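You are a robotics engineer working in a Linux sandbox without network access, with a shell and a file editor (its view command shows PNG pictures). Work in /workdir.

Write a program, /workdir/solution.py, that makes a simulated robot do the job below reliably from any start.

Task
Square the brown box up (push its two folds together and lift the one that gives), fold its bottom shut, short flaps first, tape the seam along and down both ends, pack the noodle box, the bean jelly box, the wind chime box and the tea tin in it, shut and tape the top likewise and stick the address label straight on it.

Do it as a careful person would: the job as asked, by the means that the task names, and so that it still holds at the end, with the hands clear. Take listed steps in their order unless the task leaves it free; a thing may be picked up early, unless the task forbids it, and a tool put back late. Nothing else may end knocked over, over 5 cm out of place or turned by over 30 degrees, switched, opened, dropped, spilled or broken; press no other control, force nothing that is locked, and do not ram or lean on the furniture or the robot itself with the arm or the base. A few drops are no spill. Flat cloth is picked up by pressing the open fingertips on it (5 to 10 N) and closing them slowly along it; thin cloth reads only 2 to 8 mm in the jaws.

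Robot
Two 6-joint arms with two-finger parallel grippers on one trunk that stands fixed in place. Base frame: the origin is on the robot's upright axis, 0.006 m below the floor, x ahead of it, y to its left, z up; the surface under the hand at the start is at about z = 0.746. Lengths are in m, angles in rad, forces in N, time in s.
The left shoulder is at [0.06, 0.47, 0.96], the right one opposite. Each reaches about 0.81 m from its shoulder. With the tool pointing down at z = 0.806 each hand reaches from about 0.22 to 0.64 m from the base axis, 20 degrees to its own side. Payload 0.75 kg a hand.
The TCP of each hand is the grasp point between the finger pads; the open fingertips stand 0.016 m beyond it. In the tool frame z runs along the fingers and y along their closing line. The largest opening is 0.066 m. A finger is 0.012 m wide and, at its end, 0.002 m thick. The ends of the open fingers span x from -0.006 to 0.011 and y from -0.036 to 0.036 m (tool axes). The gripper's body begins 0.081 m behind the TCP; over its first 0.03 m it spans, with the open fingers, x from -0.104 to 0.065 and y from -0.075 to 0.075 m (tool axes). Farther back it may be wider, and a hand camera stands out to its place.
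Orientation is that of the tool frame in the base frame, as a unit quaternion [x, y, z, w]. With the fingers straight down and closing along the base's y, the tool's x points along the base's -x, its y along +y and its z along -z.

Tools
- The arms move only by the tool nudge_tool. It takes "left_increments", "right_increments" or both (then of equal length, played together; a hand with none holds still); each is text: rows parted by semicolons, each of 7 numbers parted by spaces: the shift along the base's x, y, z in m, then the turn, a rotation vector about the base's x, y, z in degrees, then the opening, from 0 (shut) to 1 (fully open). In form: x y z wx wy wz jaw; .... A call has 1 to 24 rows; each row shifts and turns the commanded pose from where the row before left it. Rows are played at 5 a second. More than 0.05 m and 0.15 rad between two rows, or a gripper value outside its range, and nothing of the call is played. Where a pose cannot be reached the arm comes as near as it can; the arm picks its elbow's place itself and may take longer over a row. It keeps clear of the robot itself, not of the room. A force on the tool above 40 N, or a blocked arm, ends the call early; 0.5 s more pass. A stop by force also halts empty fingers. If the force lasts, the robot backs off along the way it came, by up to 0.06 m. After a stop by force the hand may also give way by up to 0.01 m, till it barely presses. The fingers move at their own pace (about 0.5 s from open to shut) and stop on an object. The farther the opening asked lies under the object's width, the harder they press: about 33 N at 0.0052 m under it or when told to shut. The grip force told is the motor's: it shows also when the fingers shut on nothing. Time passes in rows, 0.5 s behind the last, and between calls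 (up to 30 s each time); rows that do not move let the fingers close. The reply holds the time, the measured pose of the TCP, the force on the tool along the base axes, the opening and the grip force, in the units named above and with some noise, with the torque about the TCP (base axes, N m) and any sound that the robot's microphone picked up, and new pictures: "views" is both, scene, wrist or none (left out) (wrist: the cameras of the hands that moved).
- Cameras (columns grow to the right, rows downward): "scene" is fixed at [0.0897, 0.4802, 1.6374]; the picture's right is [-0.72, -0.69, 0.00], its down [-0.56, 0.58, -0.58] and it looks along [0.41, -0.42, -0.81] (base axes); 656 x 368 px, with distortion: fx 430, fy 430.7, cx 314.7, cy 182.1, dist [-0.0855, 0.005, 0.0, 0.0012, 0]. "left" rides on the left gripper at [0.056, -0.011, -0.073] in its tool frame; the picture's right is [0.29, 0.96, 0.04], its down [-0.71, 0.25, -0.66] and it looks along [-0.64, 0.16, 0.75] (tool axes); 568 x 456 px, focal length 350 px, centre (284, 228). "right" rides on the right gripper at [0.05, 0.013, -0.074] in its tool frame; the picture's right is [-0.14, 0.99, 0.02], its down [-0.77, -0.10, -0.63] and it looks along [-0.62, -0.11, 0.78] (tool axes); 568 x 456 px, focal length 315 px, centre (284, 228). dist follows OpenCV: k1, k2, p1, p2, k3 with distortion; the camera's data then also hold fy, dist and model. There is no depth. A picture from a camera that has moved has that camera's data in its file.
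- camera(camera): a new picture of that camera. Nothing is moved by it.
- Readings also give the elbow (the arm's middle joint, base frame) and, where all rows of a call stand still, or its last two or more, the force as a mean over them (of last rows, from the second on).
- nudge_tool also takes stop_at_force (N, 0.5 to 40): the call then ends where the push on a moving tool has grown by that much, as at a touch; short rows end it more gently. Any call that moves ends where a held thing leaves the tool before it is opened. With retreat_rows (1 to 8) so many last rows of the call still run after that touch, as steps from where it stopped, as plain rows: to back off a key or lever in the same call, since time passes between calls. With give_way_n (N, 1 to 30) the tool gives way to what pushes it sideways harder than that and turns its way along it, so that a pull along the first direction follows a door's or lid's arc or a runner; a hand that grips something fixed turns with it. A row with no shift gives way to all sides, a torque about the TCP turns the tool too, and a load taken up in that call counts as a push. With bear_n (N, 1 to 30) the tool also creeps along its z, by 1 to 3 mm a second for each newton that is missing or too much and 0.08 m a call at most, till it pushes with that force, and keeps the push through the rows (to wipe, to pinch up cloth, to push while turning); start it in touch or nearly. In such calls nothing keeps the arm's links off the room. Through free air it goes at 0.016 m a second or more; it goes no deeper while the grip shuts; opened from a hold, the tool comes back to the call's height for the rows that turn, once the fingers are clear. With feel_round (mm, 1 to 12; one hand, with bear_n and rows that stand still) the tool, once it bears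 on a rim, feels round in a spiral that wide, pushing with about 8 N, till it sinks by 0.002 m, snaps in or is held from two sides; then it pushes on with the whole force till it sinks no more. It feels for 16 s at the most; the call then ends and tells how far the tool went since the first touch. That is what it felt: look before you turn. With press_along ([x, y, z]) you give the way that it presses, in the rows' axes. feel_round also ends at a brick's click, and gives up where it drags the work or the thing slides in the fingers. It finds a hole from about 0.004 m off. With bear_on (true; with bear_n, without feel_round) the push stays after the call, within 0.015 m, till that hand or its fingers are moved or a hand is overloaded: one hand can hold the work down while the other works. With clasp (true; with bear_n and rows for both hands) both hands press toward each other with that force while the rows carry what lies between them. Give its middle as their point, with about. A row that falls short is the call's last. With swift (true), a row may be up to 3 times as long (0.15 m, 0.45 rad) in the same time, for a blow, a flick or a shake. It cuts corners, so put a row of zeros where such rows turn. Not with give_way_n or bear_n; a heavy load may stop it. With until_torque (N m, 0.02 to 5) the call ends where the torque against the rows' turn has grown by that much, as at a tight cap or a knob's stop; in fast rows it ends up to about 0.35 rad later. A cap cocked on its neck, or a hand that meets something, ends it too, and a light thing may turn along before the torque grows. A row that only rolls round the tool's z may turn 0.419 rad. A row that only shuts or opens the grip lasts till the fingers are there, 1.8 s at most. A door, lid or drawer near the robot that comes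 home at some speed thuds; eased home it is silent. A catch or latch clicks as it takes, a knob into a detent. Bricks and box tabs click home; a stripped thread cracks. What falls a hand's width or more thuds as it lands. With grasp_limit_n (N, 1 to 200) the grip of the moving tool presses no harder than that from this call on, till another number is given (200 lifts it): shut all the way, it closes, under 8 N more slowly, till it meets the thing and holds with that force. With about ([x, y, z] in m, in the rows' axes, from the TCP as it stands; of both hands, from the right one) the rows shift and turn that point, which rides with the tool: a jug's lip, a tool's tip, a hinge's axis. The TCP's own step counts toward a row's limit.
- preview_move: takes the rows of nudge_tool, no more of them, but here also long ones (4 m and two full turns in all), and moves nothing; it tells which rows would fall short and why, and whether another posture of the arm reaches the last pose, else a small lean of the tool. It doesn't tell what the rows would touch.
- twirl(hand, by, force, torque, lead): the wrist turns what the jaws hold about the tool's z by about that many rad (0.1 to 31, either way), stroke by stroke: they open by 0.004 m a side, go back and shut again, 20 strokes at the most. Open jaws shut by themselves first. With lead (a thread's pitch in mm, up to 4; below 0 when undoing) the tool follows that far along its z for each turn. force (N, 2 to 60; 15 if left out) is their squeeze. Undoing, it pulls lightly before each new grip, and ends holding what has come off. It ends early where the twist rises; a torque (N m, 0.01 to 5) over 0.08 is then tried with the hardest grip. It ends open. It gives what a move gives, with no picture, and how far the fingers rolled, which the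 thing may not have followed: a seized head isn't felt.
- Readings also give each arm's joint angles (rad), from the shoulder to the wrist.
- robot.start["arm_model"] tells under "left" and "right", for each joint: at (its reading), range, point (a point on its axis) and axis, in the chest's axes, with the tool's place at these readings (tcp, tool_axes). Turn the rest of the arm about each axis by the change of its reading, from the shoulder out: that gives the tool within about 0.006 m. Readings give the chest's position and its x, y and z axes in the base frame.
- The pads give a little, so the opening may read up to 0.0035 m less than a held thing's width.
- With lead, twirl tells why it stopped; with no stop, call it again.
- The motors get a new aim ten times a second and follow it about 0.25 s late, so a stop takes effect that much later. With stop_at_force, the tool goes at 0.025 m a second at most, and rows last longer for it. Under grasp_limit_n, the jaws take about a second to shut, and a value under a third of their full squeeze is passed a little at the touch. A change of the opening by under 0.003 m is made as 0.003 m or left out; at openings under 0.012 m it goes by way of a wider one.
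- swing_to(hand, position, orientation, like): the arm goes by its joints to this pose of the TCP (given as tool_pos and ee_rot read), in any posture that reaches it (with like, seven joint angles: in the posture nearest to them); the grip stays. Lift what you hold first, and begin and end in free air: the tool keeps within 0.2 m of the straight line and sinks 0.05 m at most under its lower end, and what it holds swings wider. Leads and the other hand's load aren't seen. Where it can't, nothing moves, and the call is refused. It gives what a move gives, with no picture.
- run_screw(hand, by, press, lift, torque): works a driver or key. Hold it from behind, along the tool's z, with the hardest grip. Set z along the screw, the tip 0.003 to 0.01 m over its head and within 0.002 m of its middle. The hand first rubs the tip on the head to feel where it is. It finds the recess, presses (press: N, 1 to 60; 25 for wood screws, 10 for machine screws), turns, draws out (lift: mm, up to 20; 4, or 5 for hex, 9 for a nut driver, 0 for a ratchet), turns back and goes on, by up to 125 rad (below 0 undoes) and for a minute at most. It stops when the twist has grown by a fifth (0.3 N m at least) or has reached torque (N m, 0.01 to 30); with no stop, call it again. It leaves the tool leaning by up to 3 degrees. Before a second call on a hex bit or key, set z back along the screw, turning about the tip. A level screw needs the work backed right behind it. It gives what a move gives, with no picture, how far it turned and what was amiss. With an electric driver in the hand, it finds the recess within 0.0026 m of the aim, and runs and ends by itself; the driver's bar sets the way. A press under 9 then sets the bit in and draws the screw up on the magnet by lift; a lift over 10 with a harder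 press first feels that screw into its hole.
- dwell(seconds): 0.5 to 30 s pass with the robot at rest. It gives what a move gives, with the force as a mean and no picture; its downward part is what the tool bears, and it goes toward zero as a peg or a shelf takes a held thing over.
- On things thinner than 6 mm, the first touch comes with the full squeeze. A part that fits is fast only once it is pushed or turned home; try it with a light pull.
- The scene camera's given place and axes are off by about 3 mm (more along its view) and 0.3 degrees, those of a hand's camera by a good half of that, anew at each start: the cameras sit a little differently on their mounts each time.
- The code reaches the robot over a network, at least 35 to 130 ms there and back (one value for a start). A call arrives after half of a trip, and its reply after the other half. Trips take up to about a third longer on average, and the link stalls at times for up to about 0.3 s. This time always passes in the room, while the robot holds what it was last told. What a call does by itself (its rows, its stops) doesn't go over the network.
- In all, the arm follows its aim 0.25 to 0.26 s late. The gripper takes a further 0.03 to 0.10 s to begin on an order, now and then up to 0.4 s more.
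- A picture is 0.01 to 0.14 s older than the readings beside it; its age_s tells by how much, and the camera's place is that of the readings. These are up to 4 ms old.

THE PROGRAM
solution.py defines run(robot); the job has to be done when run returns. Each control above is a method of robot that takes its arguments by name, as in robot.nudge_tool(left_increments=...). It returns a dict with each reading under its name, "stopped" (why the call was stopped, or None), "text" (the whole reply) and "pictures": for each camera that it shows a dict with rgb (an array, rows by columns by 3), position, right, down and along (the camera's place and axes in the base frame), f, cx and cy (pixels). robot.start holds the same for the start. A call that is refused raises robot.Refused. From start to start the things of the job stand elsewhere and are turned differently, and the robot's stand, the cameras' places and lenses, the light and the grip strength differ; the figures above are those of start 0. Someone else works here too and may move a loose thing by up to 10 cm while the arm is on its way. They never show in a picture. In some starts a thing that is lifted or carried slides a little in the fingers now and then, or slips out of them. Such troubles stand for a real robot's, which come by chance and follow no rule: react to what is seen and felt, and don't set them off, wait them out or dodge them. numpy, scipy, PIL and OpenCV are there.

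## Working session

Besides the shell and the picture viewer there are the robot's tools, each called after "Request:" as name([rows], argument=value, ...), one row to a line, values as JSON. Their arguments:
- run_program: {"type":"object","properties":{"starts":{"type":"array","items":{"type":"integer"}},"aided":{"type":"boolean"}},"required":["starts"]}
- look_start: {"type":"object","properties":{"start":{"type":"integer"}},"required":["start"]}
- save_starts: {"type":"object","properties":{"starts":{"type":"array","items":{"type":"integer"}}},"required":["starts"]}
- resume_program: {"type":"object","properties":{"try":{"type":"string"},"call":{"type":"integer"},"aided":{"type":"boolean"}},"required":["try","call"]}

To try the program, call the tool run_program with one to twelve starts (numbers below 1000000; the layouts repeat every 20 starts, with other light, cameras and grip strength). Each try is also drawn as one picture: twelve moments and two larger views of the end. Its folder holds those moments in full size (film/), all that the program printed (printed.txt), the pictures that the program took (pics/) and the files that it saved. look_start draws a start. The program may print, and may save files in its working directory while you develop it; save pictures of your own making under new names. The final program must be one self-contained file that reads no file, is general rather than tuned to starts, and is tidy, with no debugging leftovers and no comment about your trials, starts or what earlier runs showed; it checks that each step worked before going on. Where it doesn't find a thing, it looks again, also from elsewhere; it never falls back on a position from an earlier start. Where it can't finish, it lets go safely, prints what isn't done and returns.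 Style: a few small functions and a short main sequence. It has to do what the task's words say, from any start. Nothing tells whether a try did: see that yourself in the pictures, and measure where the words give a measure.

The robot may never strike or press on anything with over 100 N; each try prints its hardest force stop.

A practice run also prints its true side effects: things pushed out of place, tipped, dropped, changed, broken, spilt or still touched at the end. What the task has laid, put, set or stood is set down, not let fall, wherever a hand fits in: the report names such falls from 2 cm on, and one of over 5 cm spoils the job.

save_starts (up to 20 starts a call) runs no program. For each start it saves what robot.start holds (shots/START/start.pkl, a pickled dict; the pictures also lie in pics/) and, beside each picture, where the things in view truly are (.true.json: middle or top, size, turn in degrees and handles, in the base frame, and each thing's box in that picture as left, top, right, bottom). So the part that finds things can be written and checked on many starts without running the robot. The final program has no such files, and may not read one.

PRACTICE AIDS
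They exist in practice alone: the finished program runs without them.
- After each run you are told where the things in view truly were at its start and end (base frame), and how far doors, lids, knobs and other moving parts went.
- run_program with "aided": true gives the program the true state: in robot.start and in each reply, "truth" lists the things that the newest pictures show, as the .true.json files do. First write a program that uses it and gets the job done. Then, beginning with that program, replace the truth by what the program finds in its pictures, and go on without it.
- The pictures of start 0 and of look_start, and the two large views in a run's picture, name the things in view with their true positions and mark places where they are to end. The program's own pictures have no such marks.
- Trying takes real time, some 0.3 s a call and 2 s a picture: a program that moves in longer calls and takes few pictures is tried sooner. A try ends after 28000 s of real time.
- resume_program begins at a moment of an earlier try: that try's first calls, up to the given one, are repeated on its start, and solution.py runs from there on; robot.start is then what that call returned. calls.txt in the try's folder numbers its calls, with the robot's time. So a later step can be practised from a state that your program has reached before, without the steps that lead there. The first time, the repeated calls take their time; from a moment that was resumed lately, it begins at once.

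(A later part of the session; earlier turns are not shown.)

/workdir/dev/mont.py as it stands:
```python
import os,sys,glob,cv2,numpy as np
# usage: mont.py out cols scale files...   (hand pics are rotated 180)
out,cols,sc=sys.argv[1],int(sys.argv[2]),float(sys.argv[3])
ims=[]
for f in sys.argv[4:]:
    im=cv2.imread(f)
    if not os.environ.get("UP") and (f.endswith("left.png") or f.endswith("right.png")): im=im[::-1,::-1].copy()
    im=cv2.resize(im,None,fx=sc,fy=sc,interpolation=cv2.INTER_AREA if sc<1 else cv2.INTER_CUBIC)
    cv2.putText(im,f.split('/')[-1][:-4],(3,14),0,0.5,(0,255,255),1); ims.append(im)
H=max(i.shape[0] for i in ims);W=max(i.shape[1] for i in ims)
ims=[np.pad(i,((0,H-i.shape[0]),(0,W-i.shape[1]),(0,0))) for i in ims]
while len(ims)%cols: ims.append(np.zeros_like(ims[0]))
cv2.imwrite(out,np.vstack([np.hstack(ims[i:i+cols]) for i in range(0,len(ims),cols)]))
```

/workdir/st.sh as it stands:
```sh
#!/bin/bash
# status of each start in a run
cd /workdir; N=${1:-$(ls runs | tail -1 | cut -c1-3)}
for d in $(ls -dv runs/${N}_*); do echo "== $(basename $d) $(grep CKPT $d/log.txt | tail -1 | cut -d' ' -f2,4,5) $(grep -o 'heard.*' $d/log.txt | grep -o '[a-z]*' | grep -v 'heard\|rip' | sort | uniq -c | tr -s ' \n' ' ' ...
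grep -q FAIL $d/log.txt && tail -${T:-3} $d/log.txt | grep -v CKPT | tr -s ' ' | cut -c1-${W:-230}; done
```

Request:
run_program(starts=[0,1,2,3,4,5], aided=true)

```text
start 0: the program ran to its end; ended at 362 s after 178 calls; force stops 0; side effects: gift box back bottom is still touched; gift box front bottom is still touched; picture: runs/109_start0/film.png
truly, at the start (base frame, m): brown box middle [0.45, 0.071, 0.748], turned -92.0 degrees; noodle box middle [0.419, 0.25, 0.762], turned -91.0 degrees; brown box inside top [0.405, 0.073, 0.83], turned -92.0 degrees; bean jelly box middle [0.487, 0.33, 0.761], turned -90.0 degrees; wind chime box middle [0.454, 0.414, 0.773], turned -49.0 degrees; tea tin middle [0.324, -0.237, 0.781], turned -74.0 degrees; address label middle [0.608, 0.296, 0.821], turned -92.0 degrees; brown box back bottom flap middle [0.353, -0.086, 0.757], turned to 0.0 degrees (shut 90.0, open 0.0); brown box back wall middle [0.444, -0.089, 0.757], turned to 178.0 degrees (shut 90.0, open 0.0); brown box front bottom flap middle [0.358, 0.074, 0.748], turned to 0.0 degrees (shut 90.0, open 0.0); brown box left bottom flap middle [0.364, 0.109, 0.755], turned to 0.0 degrees (shut 90.0, open 0.0); brown box left wall middle [0.451, 0.106, 0.755], turned to 2.0 degrees (shut 90.0, open 0.0); brown box back top flap middle [0.535, -0.092, 0.757], turned to 0.0 degrees (shut 90.0, open 0.0); brown box front top flap middle [0.541, 0.068, 0.748], turned to 0.0 degrees (shut 90.0, open 0.0); brown box left top flap middle [0.538, 0.103, 0.755], turned to 0.0 degrees (shut 90.0, open 0.0); label feeder middle [0.634, 0.295, 0.784], turned -92.0 degrees
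truly, at the end (base frame, m): brown box middle [0.426, -0.163, 0.879], turned -14.0 degrees; noodle box middle [0.412, 0.27, 0.762], turned -91.0 degrees; brown box inside top [0.445, -0.084, 0.924], turned -14.0 degrees; bean jelly box middle [0.487, 0.33, 0.761], turned -90.0 degrees; wind chime box middle [0.454, 0.414, 0.773], turned -49.0 degrees; tea tin middle [0.323, -0.242, 0.781], turned -72.0 degrees; address label middle [0.608, 0.296, 0.821], turned -92.0 degrees; brown box back bottom flap middle [0.459, -0.011, 0.97], turned to 11.1 degrees (shut 90.0, open 0.0); brown box front bottom flap middle [0.435, -0.123, 0.929], turned to 90.3 degrees (shut 90.0, open 0.0); brown box right bottom flap middle [0.517, -0.102, 0.927], turned to 90.0 degrees (shut 90.0, open 0.0); brown box left bottom flap middle [0.369, -0.064, 0.925], turned to 90.0 degrees (shut 90.0, open 0.0); brown box back wall middle [0.462, -0.003, 0.879], turned to 88.9 degrees (shut 90.0, open 0.0); brown box right wall middle [0.557, -0.111, 0.88], turned to 91.1 degrees (shut 90.0, open 0.0); brown box left wall middle [0.33, -0.055, 0.878], turned to 91.1 degrees (shut 90.0, open 0.0); brown box back top flap middle [0.463, -0.005, 0.788], turned to 1.4 degrees (shut 90.0, open 0.0); brown box front top flap middle [0.427, -0.163, 0.788], turned to 0.8 degrees (shut 90.0, open 0.0)
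truly, parts that move: brown box back bottom flap turns from 90 (shut) to 0 (open) degrees: 0 at the start, 0 to 11.1 on the way, 11.1 at the end; brown box back wall turns from 90 (shut) to 0 (open) degrees: 178 at the start, 47.1 to 178 on the way, 88.9 at the end; brown box front bottom flap turns from 90 (shut) to 0 (open) degrees: 0 at the start, -0.5 to 90.3 on the way, 90.3 at the end; brown box left bottom flap turns from 90 (shut) to 0 (open) degrees: 0 at the start, 0 to 148.5 on the way, 90 at the end; brown box left wall turns from 90 (shut) to 0 (open) degrees: 2 at the start, 2 to 132.9 on the way, 91.1 at the end; brown box back top flap turns from 90 (shut) to 0 (open) degrees: 0 at the start, 0 to 1.4 on the way, 1.4 at the end; brown box front top flap turns from 90 (shut) to 0 (open) degrees: 0 at the start, 0 to 1.5 on the way, 0.8 at the end; brown box left top flap turns from 90 (shut) to 0 (open) degrees: 0 at the start, 0 to 0 on the way, 0 at the end

start 1: the program ran to its end; ended at 265 s after 141 calls; force stops 0; side effects: none; picture: runs/109_start1/film.png
truly, at the start (base frame, m): brown box middle [0.499, 0.057, 0.747], turned -86.0 degrees; noodle box middle [0.493, 0.346, 0.76], turned 167.0 degrees; bean jelly box middle [0.432, 0.219, 0.759], turned -113.0 degrees; wind chime box middle [0.355, 0.475, 0.771], turned -110.0 degrees; tea tin middle [0.43, -0.266, 0.778], turned -92.0 degrees; address label middle [0.63, 0.298, 0.82], turned -86.0 degrees; brown box back bottom flap middle [0.42, -0.109, 0.756], turned to 0.0 degrees (shut 90.0, open 0.0); brown box front bottom flap middle [0.407, 0.05, 0.747], turned to 0.0 degrees (shut 90.0, open 0.0); brown box left bottom flap middle [0.409, 0.086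, 0.753], turned to 0.0 degrees (shut 90.0, open 0.0); brown box back wall middle [0.511, -0.102, 0.756], turned to 178.0 degrees (shut 90.0, open 0.0); brown box left wall middle [0.496, 0.092, 0.753], turned to 2.0 degrees (shut 90.0, open 0.0); brown box back top flap middle [0.602, -0.095, 0.756], turned to 0.0 degrees (shut 90.0, open 0.0); brown box left top flap middle [0.583, 0.099, 0.753], turned to 0.0 degrees (shut 90.0, open 0.0); brown box front top flap middle [0.59, 0.064, 0.747], turned to 0.0 degrees (shut 90.0, open 0.0); label feeder middle [0.656, 0.3, 0.782], turned -86.0 degrees; magazine bundle middle [0.526, 0.564, 0.763], turned -86.0 degrees
truly, at the end (base frame, m): brown box middle [0.445, 0.142, 0.747], turned -88.0 degrees; noodle box middle [0.493, 0.346, 0.76], turned 167.0 degrees; brown box inside top [0.4, 0.14, 0.828], turned -88.0 degrees; bean jelly box middle [0.372, 0.329, 0.759], turned -113.0 degrees; wind chime box middle [0.355, 0.475, 0.771], turned -110.0 degrees; tea tin middle [0.429, -0.27, 0.778], turned -91.0 degrees; address label middle [0.63, 0.298, 0.82], turned -86.0 degrees; brown box back bottom flap middle [0.359, 0.007, 0.842], turned to 0.0 degrees (shut 90.0, open 0.0); brown box back wall middle [0.45, 0.011, 0.842], turned to 145.2 degrees (shut 90.0, open 0.0); brown box right bottom flap middle [0.365, -0.043, 0.793], turned to -0.1 degrees (shut 90.0, open 0.0); brown box left bottom flap middle [0.356, 0.189, 0.796], turned to -0.0 degrees (shut 90.0, open 0.0); brown box right wall middle [0.452, -0.04, 0.793], turned to 34.8 degrees (shut 90.0, open 0.0); brown box front bottom flap middle [0.354, 0.139, 0.747], turned to 0.7 degrees (shut 90.0, open 0.0); brown box back top flap middle [0.541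, 0.014, 0.842], turned to 0.0 degrees (shut 90.0, open 0.0); brown box left wall middle [0.443, 0.193, 0.796], turned to 34.8 degrees (shut 90.0, open 0.0); brown box right top flap middle [0.539, -0.036, 0.793], turned to -0.1 degrees (shut 90.0, open 0.0)
truly, parts that move: brown box back bottom flap turns from 90 (shut) to 0 (open) degrees: 0 at the start, 0 to 0 on the way, 0 at the end; brown box front bottom flap turns from 90 (shut) to 0 (open) degrees: 0 at the start, 0 to 0.7 on the way, 0.7 at the end; brown box left bottom flap turns from 90 (shut) to 0 (open) degrees: 0 at the start, 0 to 0 on the way, -0 at the end; brown box back wall turns from 90 (shut) to 0 (open) degrees: 178 at the start, 93.8 to 178 on the way, 145.2 at the end; brown box left wall turns from 90 (shut) to 0 (open) degrees: 2 at the start, 2 to 86.2 on the way, 34.8 at the end; brown box back top flap turns from 90 (shut) to 0 (open) degrees: 0 at the start, 0 to 0 on the way, 0 at the end; brown box left top flap turns from 90 (shut) to 0 (open) degrees: 0 at the start, 0 to 0.1 on the way, 0.1 at the end; brown box front top flap turns from 90 (shut) to 0 (open) degrees: 0 at the start, 0 to 1 on the way, 1 at the end

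start 2: the program ran to its end; ended at 163 s after 96 calls; force stops 1, the hardest at 40 N; side effects: gift noodles is still touched; old magazines is still touched; picture: runs/109_start2/film.png
truly, at the start (base frame, m): brown box middle [0.487, -0.015, 0.735], turned -111.0 degrees; noodle box middle [0.429, 0.162, 0.75], turned -96.0 degrees; brown box inside top [0.446, 0.001, 0.817], turned -111.0 degrees; bean jelly box middle [0.382, 0.293, 0.749], turned 29.0 degrees; wind chime box middle [0.638, 0.335, 0.762], turned 141.0 degrees; tea tin middle [0.292, -0.268, 0.768], turned -104.0 degrees; address label middle [0.606, 0.189, 0.808], turned -100.0 degrees; brown box back bottom flap middle [0.345, -0.132, 0.745], turned to 0.0 degrees (shut 90.0, open 0.0); brown box back wall middle [0.431, -0.164, 0.745], turned to 178.0 degrees (shut 90.0, open 0.0); brown box front bottom flap middle [0.402, 0.017, 0.735], turned to 0.0 degrees (shut 90.0, open 0.0); brown box right wall middle [0.418, -0.198, 0.738], turned to 2.0 degrees (shut 90.0, open 0.0); brown box left bottom flap middle [0.418, 0.049, 0.742], turned to 0.0 degrees (shut 90.0, open 0.0); brown box left wall middle [0.5, 0.018, 0.742], turned to 2.0 degrees (shut 90.0, open 0.0); brown box back top flap middle [0.516, -0.197, 0.745], turned to 0.0 degrees (shut 90.0, open 0.0); brown box right top flap middle [0.5, -0.228, 0.738], turned to -0.0 degrees (shut 90.0, open 0.0); brown box front top flap middle [0.573, -0.047, 0.735], turned to 0.0 degrees (shut 90.0, open 0.0)
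truly, at the end (base frame, m): noodle box middle [0.458, 0.417, 0.787], turned 54.0 degrees; brown box inside top [0.446, 0.001, 0.817], turned -111.0 degrees; bean jelly box middle [0.382, 0.293, 0.749], turned 29.0 degrees; wind chime box middle [0.638, 0.335, 0.762], turned 141.0 degrees; tea tin middle [0.292, -0.268, 0.768], turned -104.0 degrees; address label middle [0.606, 0.189, 0.808], turned -100.0 degrees; magazine bundle middle [0.577, 0.485, 0.751], turned -97.0 degrees; label feeder middle [0.631, 0.185, 0.771], turned -100.0 degrees; brown box left bottom flap middle [0.418, 0.049, 0.742], turned to 0.0 degrees (shut 90.0, open 0.0); brown box left wall middle [0.5, 0.018, 0.742], turned to 2.0 degrees (shut 90.0, open 0.0); red tape gun middle [0.506, -0.442, 0.762], turned -29.0 degrees; brown box front bottom flap middle [0.402, 0.017, 0.735], turned to 0.0 degrees (shut 90.0, open 0.0); newspaper bundle middle [0.87, 0.336, 0.765], turned -92.0 degrees; brown box left top flap middle [0.581, -0.013, 0.742], turned to 0.0 degrees (shut 90.0, open 0.0); recycling crate middle [0.545, -0.662, 0.766], turned -97.0 degrees
truly, parts that move: brown box back bottom flap turns from 90 (shut) to 0 (open) degrees: 0 at the start, 0 to 0 on the way, 0 at the end; brown box back wall turns from 90 (shut) to 0 (open) degrees: 178 at the start, 178 to 178 on the way, 178 at the end; brown box front bottom flap turns from 90 (shut) to 0 (open) degrees: 0 at the start, 0 to 0 on the way, 0 at the end; brown box right wall turns from 90 (shut) to 0 (open) degrees: 2 at the start, 2 to 2 on the way, 2 at the end; brown box left bottom flap turns from 90 (shut) to 0 (open) degrees: 0 at the start, 0 to 0 on the way, 0 at the end; brown box left wall turns from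 90 (shut) to 0 (open) degrees: 2 at the start, 2 to 2 on the way, 2 at the end; brown box back top flap turns from 90 (shut) to 0 (open) degrees: 0 at the start, 0 to 0 on the way, 0 at the end; brown box right top flap turns from 90 (shut) to 0 (open) degrees: -0 at the start, -0 to -0 on the way, -0 at the end

start 3: the program ran to its end; ended at 144 s after 83 calls; force stops 1, the hardest at 40 N; side effects: gift noodles is still touched; old magazines is still touched; picture: runs/109_start3/film.png
truly, at the start (base frame, m): brown box middle [0.461, -0.035, 0.74], turned -94.0 degrees; noodle box middle [0.464, 0.127, 0.755], turned -101.0 degrees; brown box inside top [0.417, -0.031, 0.822], turned -94.0 degrees; bean jelly box middle [0.457, 0.249, 0.754], turned 164.0 degrees; wind chime box middle [0.372, -0.341, 0.767], turned -85.0 degrees; tea tin middle [0.586, 0.295, 0.772], turned -112.0 degrees; address label middle [0.639, 0.154, 0.814], turned -107.0 degrees; brown box back bottom flap middle [0.358, -0.187, 0.75], turned to 0.0 degrees (shut 90.0, open 0.0); brown box right bottom flap middle [0.359, -0.222, 0.743], turned to -0.0 degrees (shut 90.0, open 0.0); brown box front bottom flap middle [0.37, -0.028, 0.74], turned to 0.0 degrees (shut 90.0, open 0.0); brown box back wall middle [0.449, -0.194, 0.75], turned to 178.0 degrees (shut 90.0, open 0.0); brown box left bottom flap middle [0.377, 0.007, 0.747], turned to 0.0 degrees (shut 90.0, open 0.0); brown box left wall middle [0.464, 0.0, 0.747], turned to 2.0 degrees (shut 90.0, open 0.0); brown box back top flap middle [0.54, -0.201, 0.75], turned to 0.0 degrees (shut 90.0, open 0.0); brown box front top flap middle [0.553, -0.042, 0.74], turned to 0.0 degrees (shut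 90.0, open 0.0); brown box left top flap middle [0.551, -0.006, 0.747], turned to 0.0 degrees (shut 90.0, open 0.0)
truly, at the end (base frame, m): brown box middle [0.461, -0.035, 0.74], turned -94.0 degrees; noodle box middle [0.51, 0.438, 0.791], turned 85.0 degrees; brown box inside top [0.417, -0.031, 0.822], turned -94.0 degrees; bean jelly box middle [0.457, 0.249, 0.754], turned 164.0 degrees; wind chime box middle [0.372, -0.341, 0.767], turned -85.0 degrees; tea tin middle [0.586, 0.295, 0.772], turned -112.0 degrees; address label middle [0.639, 0.154, 0.814], turned -107.0 degrees; magazine bundle middle [0.624, 0.46, 0.757], turned -100.0 degrees; label feeder middle [0.664, 0.146, 0.776], turned -107.0 degrees; newspaper bundle middle [0.873, 0.321, 0.773], turned -125.0 degrees; brown box left wall middle [0.464, 0.0, 0.747], turned to 2.0 degrees (shut 90.0, open 0.0); brown box left top flap middle [0.551, -0.006, 0.747], turned to 0.0 degrees (shut 90.0, open 0.0)
truly, parts that move: brown box back bottom flap turns from 90 (shut) to 0 (open) degrees: 0 at the start, 0 to 0 on the way, 0 at the end; brown box right bottom flap turns from 90 (shut) to 0 (open) degrees: -0 at the start, -0 to -0 on the way, -0 at the end; brown box front bottom flap turns from 90 (shut) to 0 (open) degrees: 0 at the start, 0 to 0 on the way, 0 at the end; brown box back wall turns from 90 (shut) to 0 (open) degrees: 178 at the start, 178 to 178 on the way, 178 at the end; brown box left bottom flap turns from 90 (shut) to 0 (open) degrees: 0 at the start, 0 to 0 on the way, 0 at the end; brown box left wall turns from 90 (shut) to 0 (open) degrees: 2 at the start, 2 to 2 on the way, 2 at the end; brown box back top flap turns from 90 (shut) to 0 (open) degrees: 0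 at the start, 0 to 0 on the way, 0 at the end; brown box front top flap turns from 90 (shut) to 0 (open) degrees: 0 at the start, 0 to 0 on the way, 0 at the end

start 4: the program ran to its end; ended at 266 s after 141 calls; force stops 0; side effects: none; picture: runs/109_start4/film.png
truly, at the start (base frame, m): brown box middle [0.475, 0.079, 0.742], turned -94.0 degrees; noodle box middle [0.447, 0.241, 0.756], turned -88.0 degrees; brown box inside top [0.431, 0.082, 0.823], turned -94.0 degrees; bean jelly box middle [0.513, 0.395, 0.755], turned -31.0 degrees; wind chime box middle [0.371, 0.489, 0.767], turned 61.0 degrees; tea tin middle [0.325, -0.253, 0.775], turned -92.0 degrees; address label middle [0.641, 0.298, 0.815], turned -94.0 degrees; brown box back bottom flap middle [0.373, -0.075, 0.751], turned to 0.0 degrees (shut 90.0, open 0.0); brown box back wall middle [0.464, -0.081, 0.751], turned to 178.0 degrees (shut 90.0, open 0.0); brown box front bottom flap middle [0.384, 0.085, 0.742], turned to 0.0 degrees (shut 90.0, open 0.0); brown box left bottom flap middle [0.39, 0.12, 0.748], turned to 0.0 degrees (shut 90.0, open 0.0); brown box left wall middle [0.478, 0.114, 0.748], turned to 2.0 degrees (shut 90.0, open 0.0); brown box back top flap middle [0.555, -0.087, 0.751], turned to 0.0 degrees (shut 90.0, open 0.0); brown box front top flap middle [0.566, 0.072, 0.742], turned to 0.0 degrees (shut 90.0, open 0.0); brown box left top flap middle [0.565, 0.108, 0.748], turned to 0.0 degrees (shut 90.0, open 0.0); red tape gun middle [0.482, -0.352, 0.769], turned 36.0 degrees
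truly, at the end (base frame, m): brown box middle [0.45, 0.151, 0.742], turned -94.0 degrees; noodle box middle [0.433, 0.296, 0.756], turned -92.0 degrees; brown box inside top [0.406, 0.154, 0.823], turned -94.0 degrees; wind chime box middle [0.371, 0.489, 0.767], turned 61.0 degrees; tea tin middle [0.325, -0.254, 0.775], turned -92.0 degrees; address label middle [0.641, 0.298, 0.815], turned -94.0 degrees; brown box back bottom flap middle [0.351, 0.026, 0.837], turned to 0.0 degrees (shut 90.0, open 0.0); brown box back wall middle [0.442, 0.02, 0.837], turned to 145.1 degrees (shut 90.0, open 0.0); brown box right bottom flap middle [0.352, -0.024, 0.788], turned to 0.9 degrees (shut 90.0, open 0.0); brown box left bottom flap middle [0.366, 0.207, 0.791], turned to 0.3 degrees (shut 90.0, open 0.0); brown box right wall middle [0.439, -0.03, 0.788], turned to 34.9 degrees (shut 90.0, open 0.0); brown box front bottom flap middle [0.359, 0.157, 0.742], turned to 0.1 degrees (shut 90.0, open 0.0); brown box back top flap middle [0.533, 0.014, 0.837], turned to 0.0 degrees (shut 90.0, open 0.0); brown box left wall middle [0.454, 0.201, 0.791], turned to 34.9 degrees (shut 90.0, open 0.0); brown box right top flap middle [0.526, -0.036, 0.788], turned to -0.0 degrees (shut 90.0, open 0.0); brown box left top flap middle [0.541, 0.196, 0.791], turned to 0.0 degrees (shut 90.0, open 0.0)
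truly, parts that move: brown box back bottom flap turns from 90 (shut) to 0 (open) degrees: 0 at the start, 0 to 0 on the way, 0 at the end; brown box back wall turns from 90 (shut) to 0 (open) degrees: 178 at the start, 94.1 to 178 on the way, 145.1 at the end; brown box front bottom flap turns from 90 (shut) to 0 (open) degrees: 0 at the start, 0 to 0.1 on the way, 0.1 at the end; brown box left bottom flap turns from 90 (shut) to 0 (open) degrees: 0 at the start, 0 to 0.3 on the way, 0.3 at the end; brown box left wall turns from 90 (shut) to 0 (open) degrees: 2 at the start, 2 to 85.9 on the way, 34.9 at the end; brown box back top flap turns from 90 (shut) to 0 (open) degrees: 0 at the start, 0 to 0 on the way, 0 at the end; brown box front top flap turns from 90 (shut) to 0 (open) degrees: 0 at the start, 0 to 0.5 on the way, 0.5 at the end; brown box left top flap turns from 90 (shut) to 0 (open) degrees: 0 at the start, 0 to 0 on the way, 0 at the end

start 5: the program ran to its end; ended at 215 s after 113 calls; force stops 1, the hardest at 40 N; side effects: gift box is still touched; gift box right is still touched; gift box left is still touched; picture: runs/109_start5/film.png
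truly, at the start (base frame, m): brown box middle [0.371, -0.024, 0.744], turned -70.0 degrees; noodle box middle [0.457, 0.28, 0.758], turned 175.0 degrees; brown box inside top [0.329, -0.039, 0.826], turned -70.0 degrees; bean jelly box middle [0.356, 0.148, 0.757], turned -86.0 degrees; tea tin middle [0.279, -0.338, 0.776], turned -95.0 degrees; address label middle [0.564, 0.249, 0.818], turned -120.0 degrees; label feeder middle [0.586, 0.236, 0.78], turned -120.0 degrees; brown box back bottom flap middle [0.34, -0.205, 0.754], turned to 0.0 degrees (shut 90.0, open 0.0); brown box back wall middle [0.426, -0.174, 0.754], turned to 178.0 degrees (shut 90.0, open 0.0); brown box front bottom flap middle [0.285, -0.055, 0.744], turned to 0.0 degrees (shut 90.0, open 0.0); magazine bundle middle [0.512, 0.474, 0.759], turned -85.0 degrees; brown box left bottom flap middle [0.277, -0.021, 0.751], turned to 0.0 degrees (shut 90.0, open 0.0); brown box left wall middle [0.359, 0.009, 0.751], turned to 2.0 degrees (shut 90.0, open 0.0); brown box back top flap middle [0.512, -0.143, 0.754], turned to 0.0 degrees (shut 90.0, open 0.0); brown box front top flap middle [0.457, 0.007, 0.744], turned to 0.0 degrees (shut 90.0, open 0.0); brown box left top flap middle [0.441, 0.039, 0.751], turned to 0.0 degrees (shut 90.0, open 0.0)
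truly, at the end (base frame, m): brown box middle [0.403, -0.04, 0.779], turned -73.0 degrees; noodle box middle [0.457, 0.28, 0.758], turned 175.0 degrees; brown box inside top [0.357, -0.03, 0.859], turned -73.0 degrees; bean jelly box middle [0.34, 0.213, 0.757], turned -87.0 degrees; wind chime box middle [0.318, 0.316, 0.768], turned -117.0 degrees; tea tin middle [0.279, -0.338, 0.776], turned -95.0 degrees; address label middle [0.564, 0.249, 0.818], turned -120.0 degrees; brown box left wall middle [0.393, -0.006, 0.776], turned to 2.0 degrees (shut 90.0, open 0.0); brown box right wall middle [0.46, -0.218, 0.837], turned to 2.0 degrees (shut 90.0, open 0.0); brown box left bottom flap middle [0.309, -0.031, 0.779], turned to 0.0 degrees (shut 90.0, open 0.0); brown box left top flap middle [0.477, 0.019, 0.773], turned to -1.1 degrees (shut 90.0, open 0.0); brown box back wall middle [0.449, -0.184, 0.833], turned to 177.9 degrees (shut 90.0, open 0.0); brown box right top flap middle [0.543, -0.193, 0.833], turned to -0.0 degrees (shut 90.0, open 0.0); red tape gun middle [0.528, -0.409, 0.771], turned 49.0 degrees; brown box front bottom flap middle [0.316, -0.067, 0.783], turned to 0.0 degrees (shut 90.0, open 0.0); brown box front top flap middle [0.491, -0.013, 0.776], turned to 1.3 degrees (shut 90.0, open 0.0)
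truly, parts that move: brown box back bottom flap turns from 90 (shut) to 0 (open) degrees: 0 at the start, 0 to 0 on the way, 0 at the end; brown box back wall turns from 90 (shut) to 0 (open) degrees: 178 at the start, 177.9 to 178 on the way, 177.9 at the end; brown box front bottom flap turns from 90 (shut) to 0 (open) degrees: 0 at the start, 0 to 0 on the way, 0 at the end; brown box left bottom flap turns from 90 (shut) to 0 (open) degrees: 0 at the start, 0 to 0 on the way, 0 at the end; brown box left wall turns from 90 (shut) to 0 (open) degrees: 2 at the start, 2 to 2 on the way, 2 at the end; brown box back top flap turns from 90 (shut) to 0 (open) degrees: 0 at the start, 0 to 0 on the way, 0 at the end; brown box front top flap turns from 90 (shut) to 0 (open) degrees: 0 at the start, 0 to 1.3 on the way, 1.3 at the end; brown box left top flap turns from 90 (shut) to 0 (open) degrees: 0 at the start, -1.1 to 0 on the way, -1.1 at the end
```

```bash
cd /workdir; ./st.sh
```

```text
== 109_start0 turn 174 t=352  !0
 > hold [0.007 0.007 0.021]
FAIL Trouble('the flaps do not lie level') fold_long_flaps:243>hold_seam:248>hold_down:261
== 109_start1 lay 63 t=109  !0
 box [89] moved [-11. 10.] -2 c=39 [0 0 0 0] err [0. 5. 2.] 0.1 c=39 b[-0 0 -0 1] t[? 0 0 1]
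 box [9, 7, 5] moved [0. 0.] 0 c=90 [0 0 0 0] err [ 6. -120. 36.] 0.4 c=35 b[-0 0 -0 1] t[-0 0 0 1]
FAIL Trouble('the box is not as it should be') square_up:92>overbend:83>find_tube:24>find_box:176
== 109_start2 survey 75 t=122  !1
 # 96 stopped in row 8 (left hand): the force on the tool passed its limit at 40 N (the readings are from after the stop); the commanded pose is now the measured one
 ! 96 a move was cut short: stopped in row 8 (left hand): the force on the tool passed its limit at 40 N (the readings are from after the stop); the command
FAIL Blocked('a move was cut short: stopped in row 8 (left hand): the force on the tool passed its limit at 40 N (the readings are from after the stop); the commanded pose is now the measured one') lay_out_goods:300>again:69>bring
== 109_start3 survey 63 t=102  !1
 # 83 stopped in row 8 (left hand): the force on the tool passed its limit at 40 N (the readings are from after the stop); the commanded pose is now the measured one
 ! 83 a move was cut short: stopped in row 8 (left hand): the force on the tool passed its limit at 40 N (the readings are from after the stop); the command
FAIL Blocked('a move was cut short: stopped in row 8 (left hand): the force on the tool passed its limit at 40 N (the readings are from after the stop); the commanded pose is now the measured one') lay_out_goods:300>again:69>bring
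== 109_start4 lay 63 t=110  !0
 box [92] moved [-3. -7.] -0 c=38 [0 0 0 0] err [ 2. -3. 0.] -0.4 c=38 b[1 0 0 0] t[-0 0 0 0]
 box [11, 7, 6] moved [0. 0.] 0 c=90 [0 0 0 0] err [ -5. -126. 35.] -1.2 c=35 b[1 0 0 0] t[-0 0 0 0]
FAIL Trouble('the box is not as it should be') square_up:92>overbend:83>find_tube:24>find_box:176
== 109_start5 lay 64 t=111  !1
 # 113 stopped in row 9 (left hand): the force on the tool passed its limit at 40 N (the readings are from after the stop); the commanded pose is now the measured one
 ! 113 a move was cut short: stopped in row 9 (left hand): the force on the tool passed its limit at 40 N (the readings are from after the stop); the command
FAIL Blocked('a move was cut short: stopped in row 9 (left hand): the force on the tool passed its limit at 40 N (the readings are from after the stop); the commanded pose is now the measured one') square_up:88>push_folds:49>advan
```

```bash
cd /workdir && for s in 1 4 5 0; do echo == $s; grep -v "locate" runs/109_start$s/log.txt | tr -s ' ' | cut -c1-190; done; ls runs/109_start4/film; python3 dev/mont.py tmp/a.png 3 1 $(ls runs/109_start4/film/* | tail -5|head -3) $(ls runs/109_start5/film/* | tail -2) $(ls runs/109_start0/film/* | tail -1)
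```

```text
== 1
 cal [0.1 4.4 2. 0.3] 0.96
CKPT survey 109_start1 62 t=100
CKPT lay 109_start1 63 t=109
 set aside bean jelly box
 close jelly [-2 4 0] z1 [90] change [-0.7 0.2]
 by [-0.063 0.109]
 box [89] moved [-11. 10.] -2 c=39 [0 0 0 0] err [0. 5. 2.] 0.1 c=39 b[-0 0 -0 1] t[? 0 0 1]
 box [9, 7, 5] moved [0. 0.] 0 c=90 [0 0 0 0] err [ 6. -120. 36.] 0.4 c=35 b[-0 0 -0 1] t[-0 0 0 1]
FAIL Trouble('the box is not as it should be') square_up:92>overbend:83>find_tube:24>find_box:176
== 4
 cal [ 3.9 -4.2 1.3 -0.5] 0.96
CKPT survey 109_start4 62 t=102
CKPT lay 109_start4 63 t=110
 set aside noodle box
 close noodle [ 7 -4 0] z1 [93] change [ 0.5 -0.9]
 by [-0.014 0.048]
 box [92] moved [-3. -7.] -0 c=38 [0 0 0 0] err [ 2. -3. 0.] -0.4 c=38 b[1 0 0 0] t[-0 0 0 0]
 box [11, 7, 6] moved [0. 0.] 0 c=90 [0 0 0 0] err [ -5. -126. 35.] -1.2 c=35 b[1 0 0 0] t[-0 0 0 0]
FAIL Trouble('the box is not as it should be') square_up:92>overbend:83>find_tube:24>find_box:176
== 5
 cal [-0.1 -1.2 1.2 0.1] 0.93
CKPT survey 109_start5 63 t=102
CKPT lay 109_start5 64 t=111
 set aside bean jelly box
 close jelly [-1 -1 0] z1 [90] change [-0.3 0.2]
 by [-0.017 0.063]
 set aside tape gun
 close tape [-2 -1 1] z1 [69] change [-2.1 -0.8]
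 by [ 0.025 -0.043]
 # 113 stopped in row 9 (left hand): the force on the tool passed its limit at 40 N (the readings are from after the stop); the commanded pose is now the measured one
 ! 113 a move was cut short: stopped in row 9 (left hand): the force on the tool passed its limit at 40 N (the readings are from after the stop); the command
FAIL Blocked('a move was cut short: stopped in row 9 (left hand): the force on the tool passed its limit at 40 N (the readings are from after the stop); the commanded pose is now the measure
== 0
 cal [1.4 2.2 0. 0.6] 0.94
CKPT survey 109_start0 62 t=101
CKPT lay 109_start0 63 t=110
 set aside noodle box
 close noodle [2 2 0] z-0 [94] change [ 2.8 -0.1]
 by [-0.005 0.019]
 plan left 0.95 open=0.04 alon=0 firs=15 back=0 (card 15@15 strain 0.00@0/19 d=0.462 q=[ 0.5 0.4 1.6 0.3 1. -1.2]; gap 3@9)
 box [92] moved [-2. 4.] -3 c=42 [0 0 0 0] err [2. 2. 0.] 0.6 c=42 b[2 0 0 0] t[-0 0 0 0]
 box [85] moved [-2. -2.] 0 c=89 [0 0 0 0] err [1. 2. 2.] 0.5 c=89 b[1 0 0 0] t[-0 0 0 0]
CKPT square 109_start0 126 t=249
 box [92] moved [-5. 0.] 1 c=89 [ 1 2 1 -1] err [2. 1. 0.] 0.5 c=89 b[1 0 1 0] t[-0 0 0 0]
CKPT stand 109_start0 141 t=289
 box [91] moved [-0. 1.] 0 c=88 [91 1 90 -1] err [2. 1. 0.] 0.6 c=88 b[90 0 90 0] t[-0 0 0 0]
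CKPT short 109_start0 156 t=322
 box [82] moved [-0. -2.] 0 c=88 [93 0 90 1] err [1. 0. 0.] 0.4 c=88 b[90 0 90 -0] t[-0 0 0 1]
CKPT turn 109_start0 174 t=352
 > hold [0.007 0.007 0.021]
FAIL Trouble('the flaps do not lie level') fold_long_flaps:243>hold_seam:248>hold_down:261
00_0s.png
01_18s.png
02_37s.png
03_58s.png
04_78s.png
05_102s.png
06_124s.png
07_159s.png
08_189s.png
09_214s.png
10_253s.png
11_266s.png
```

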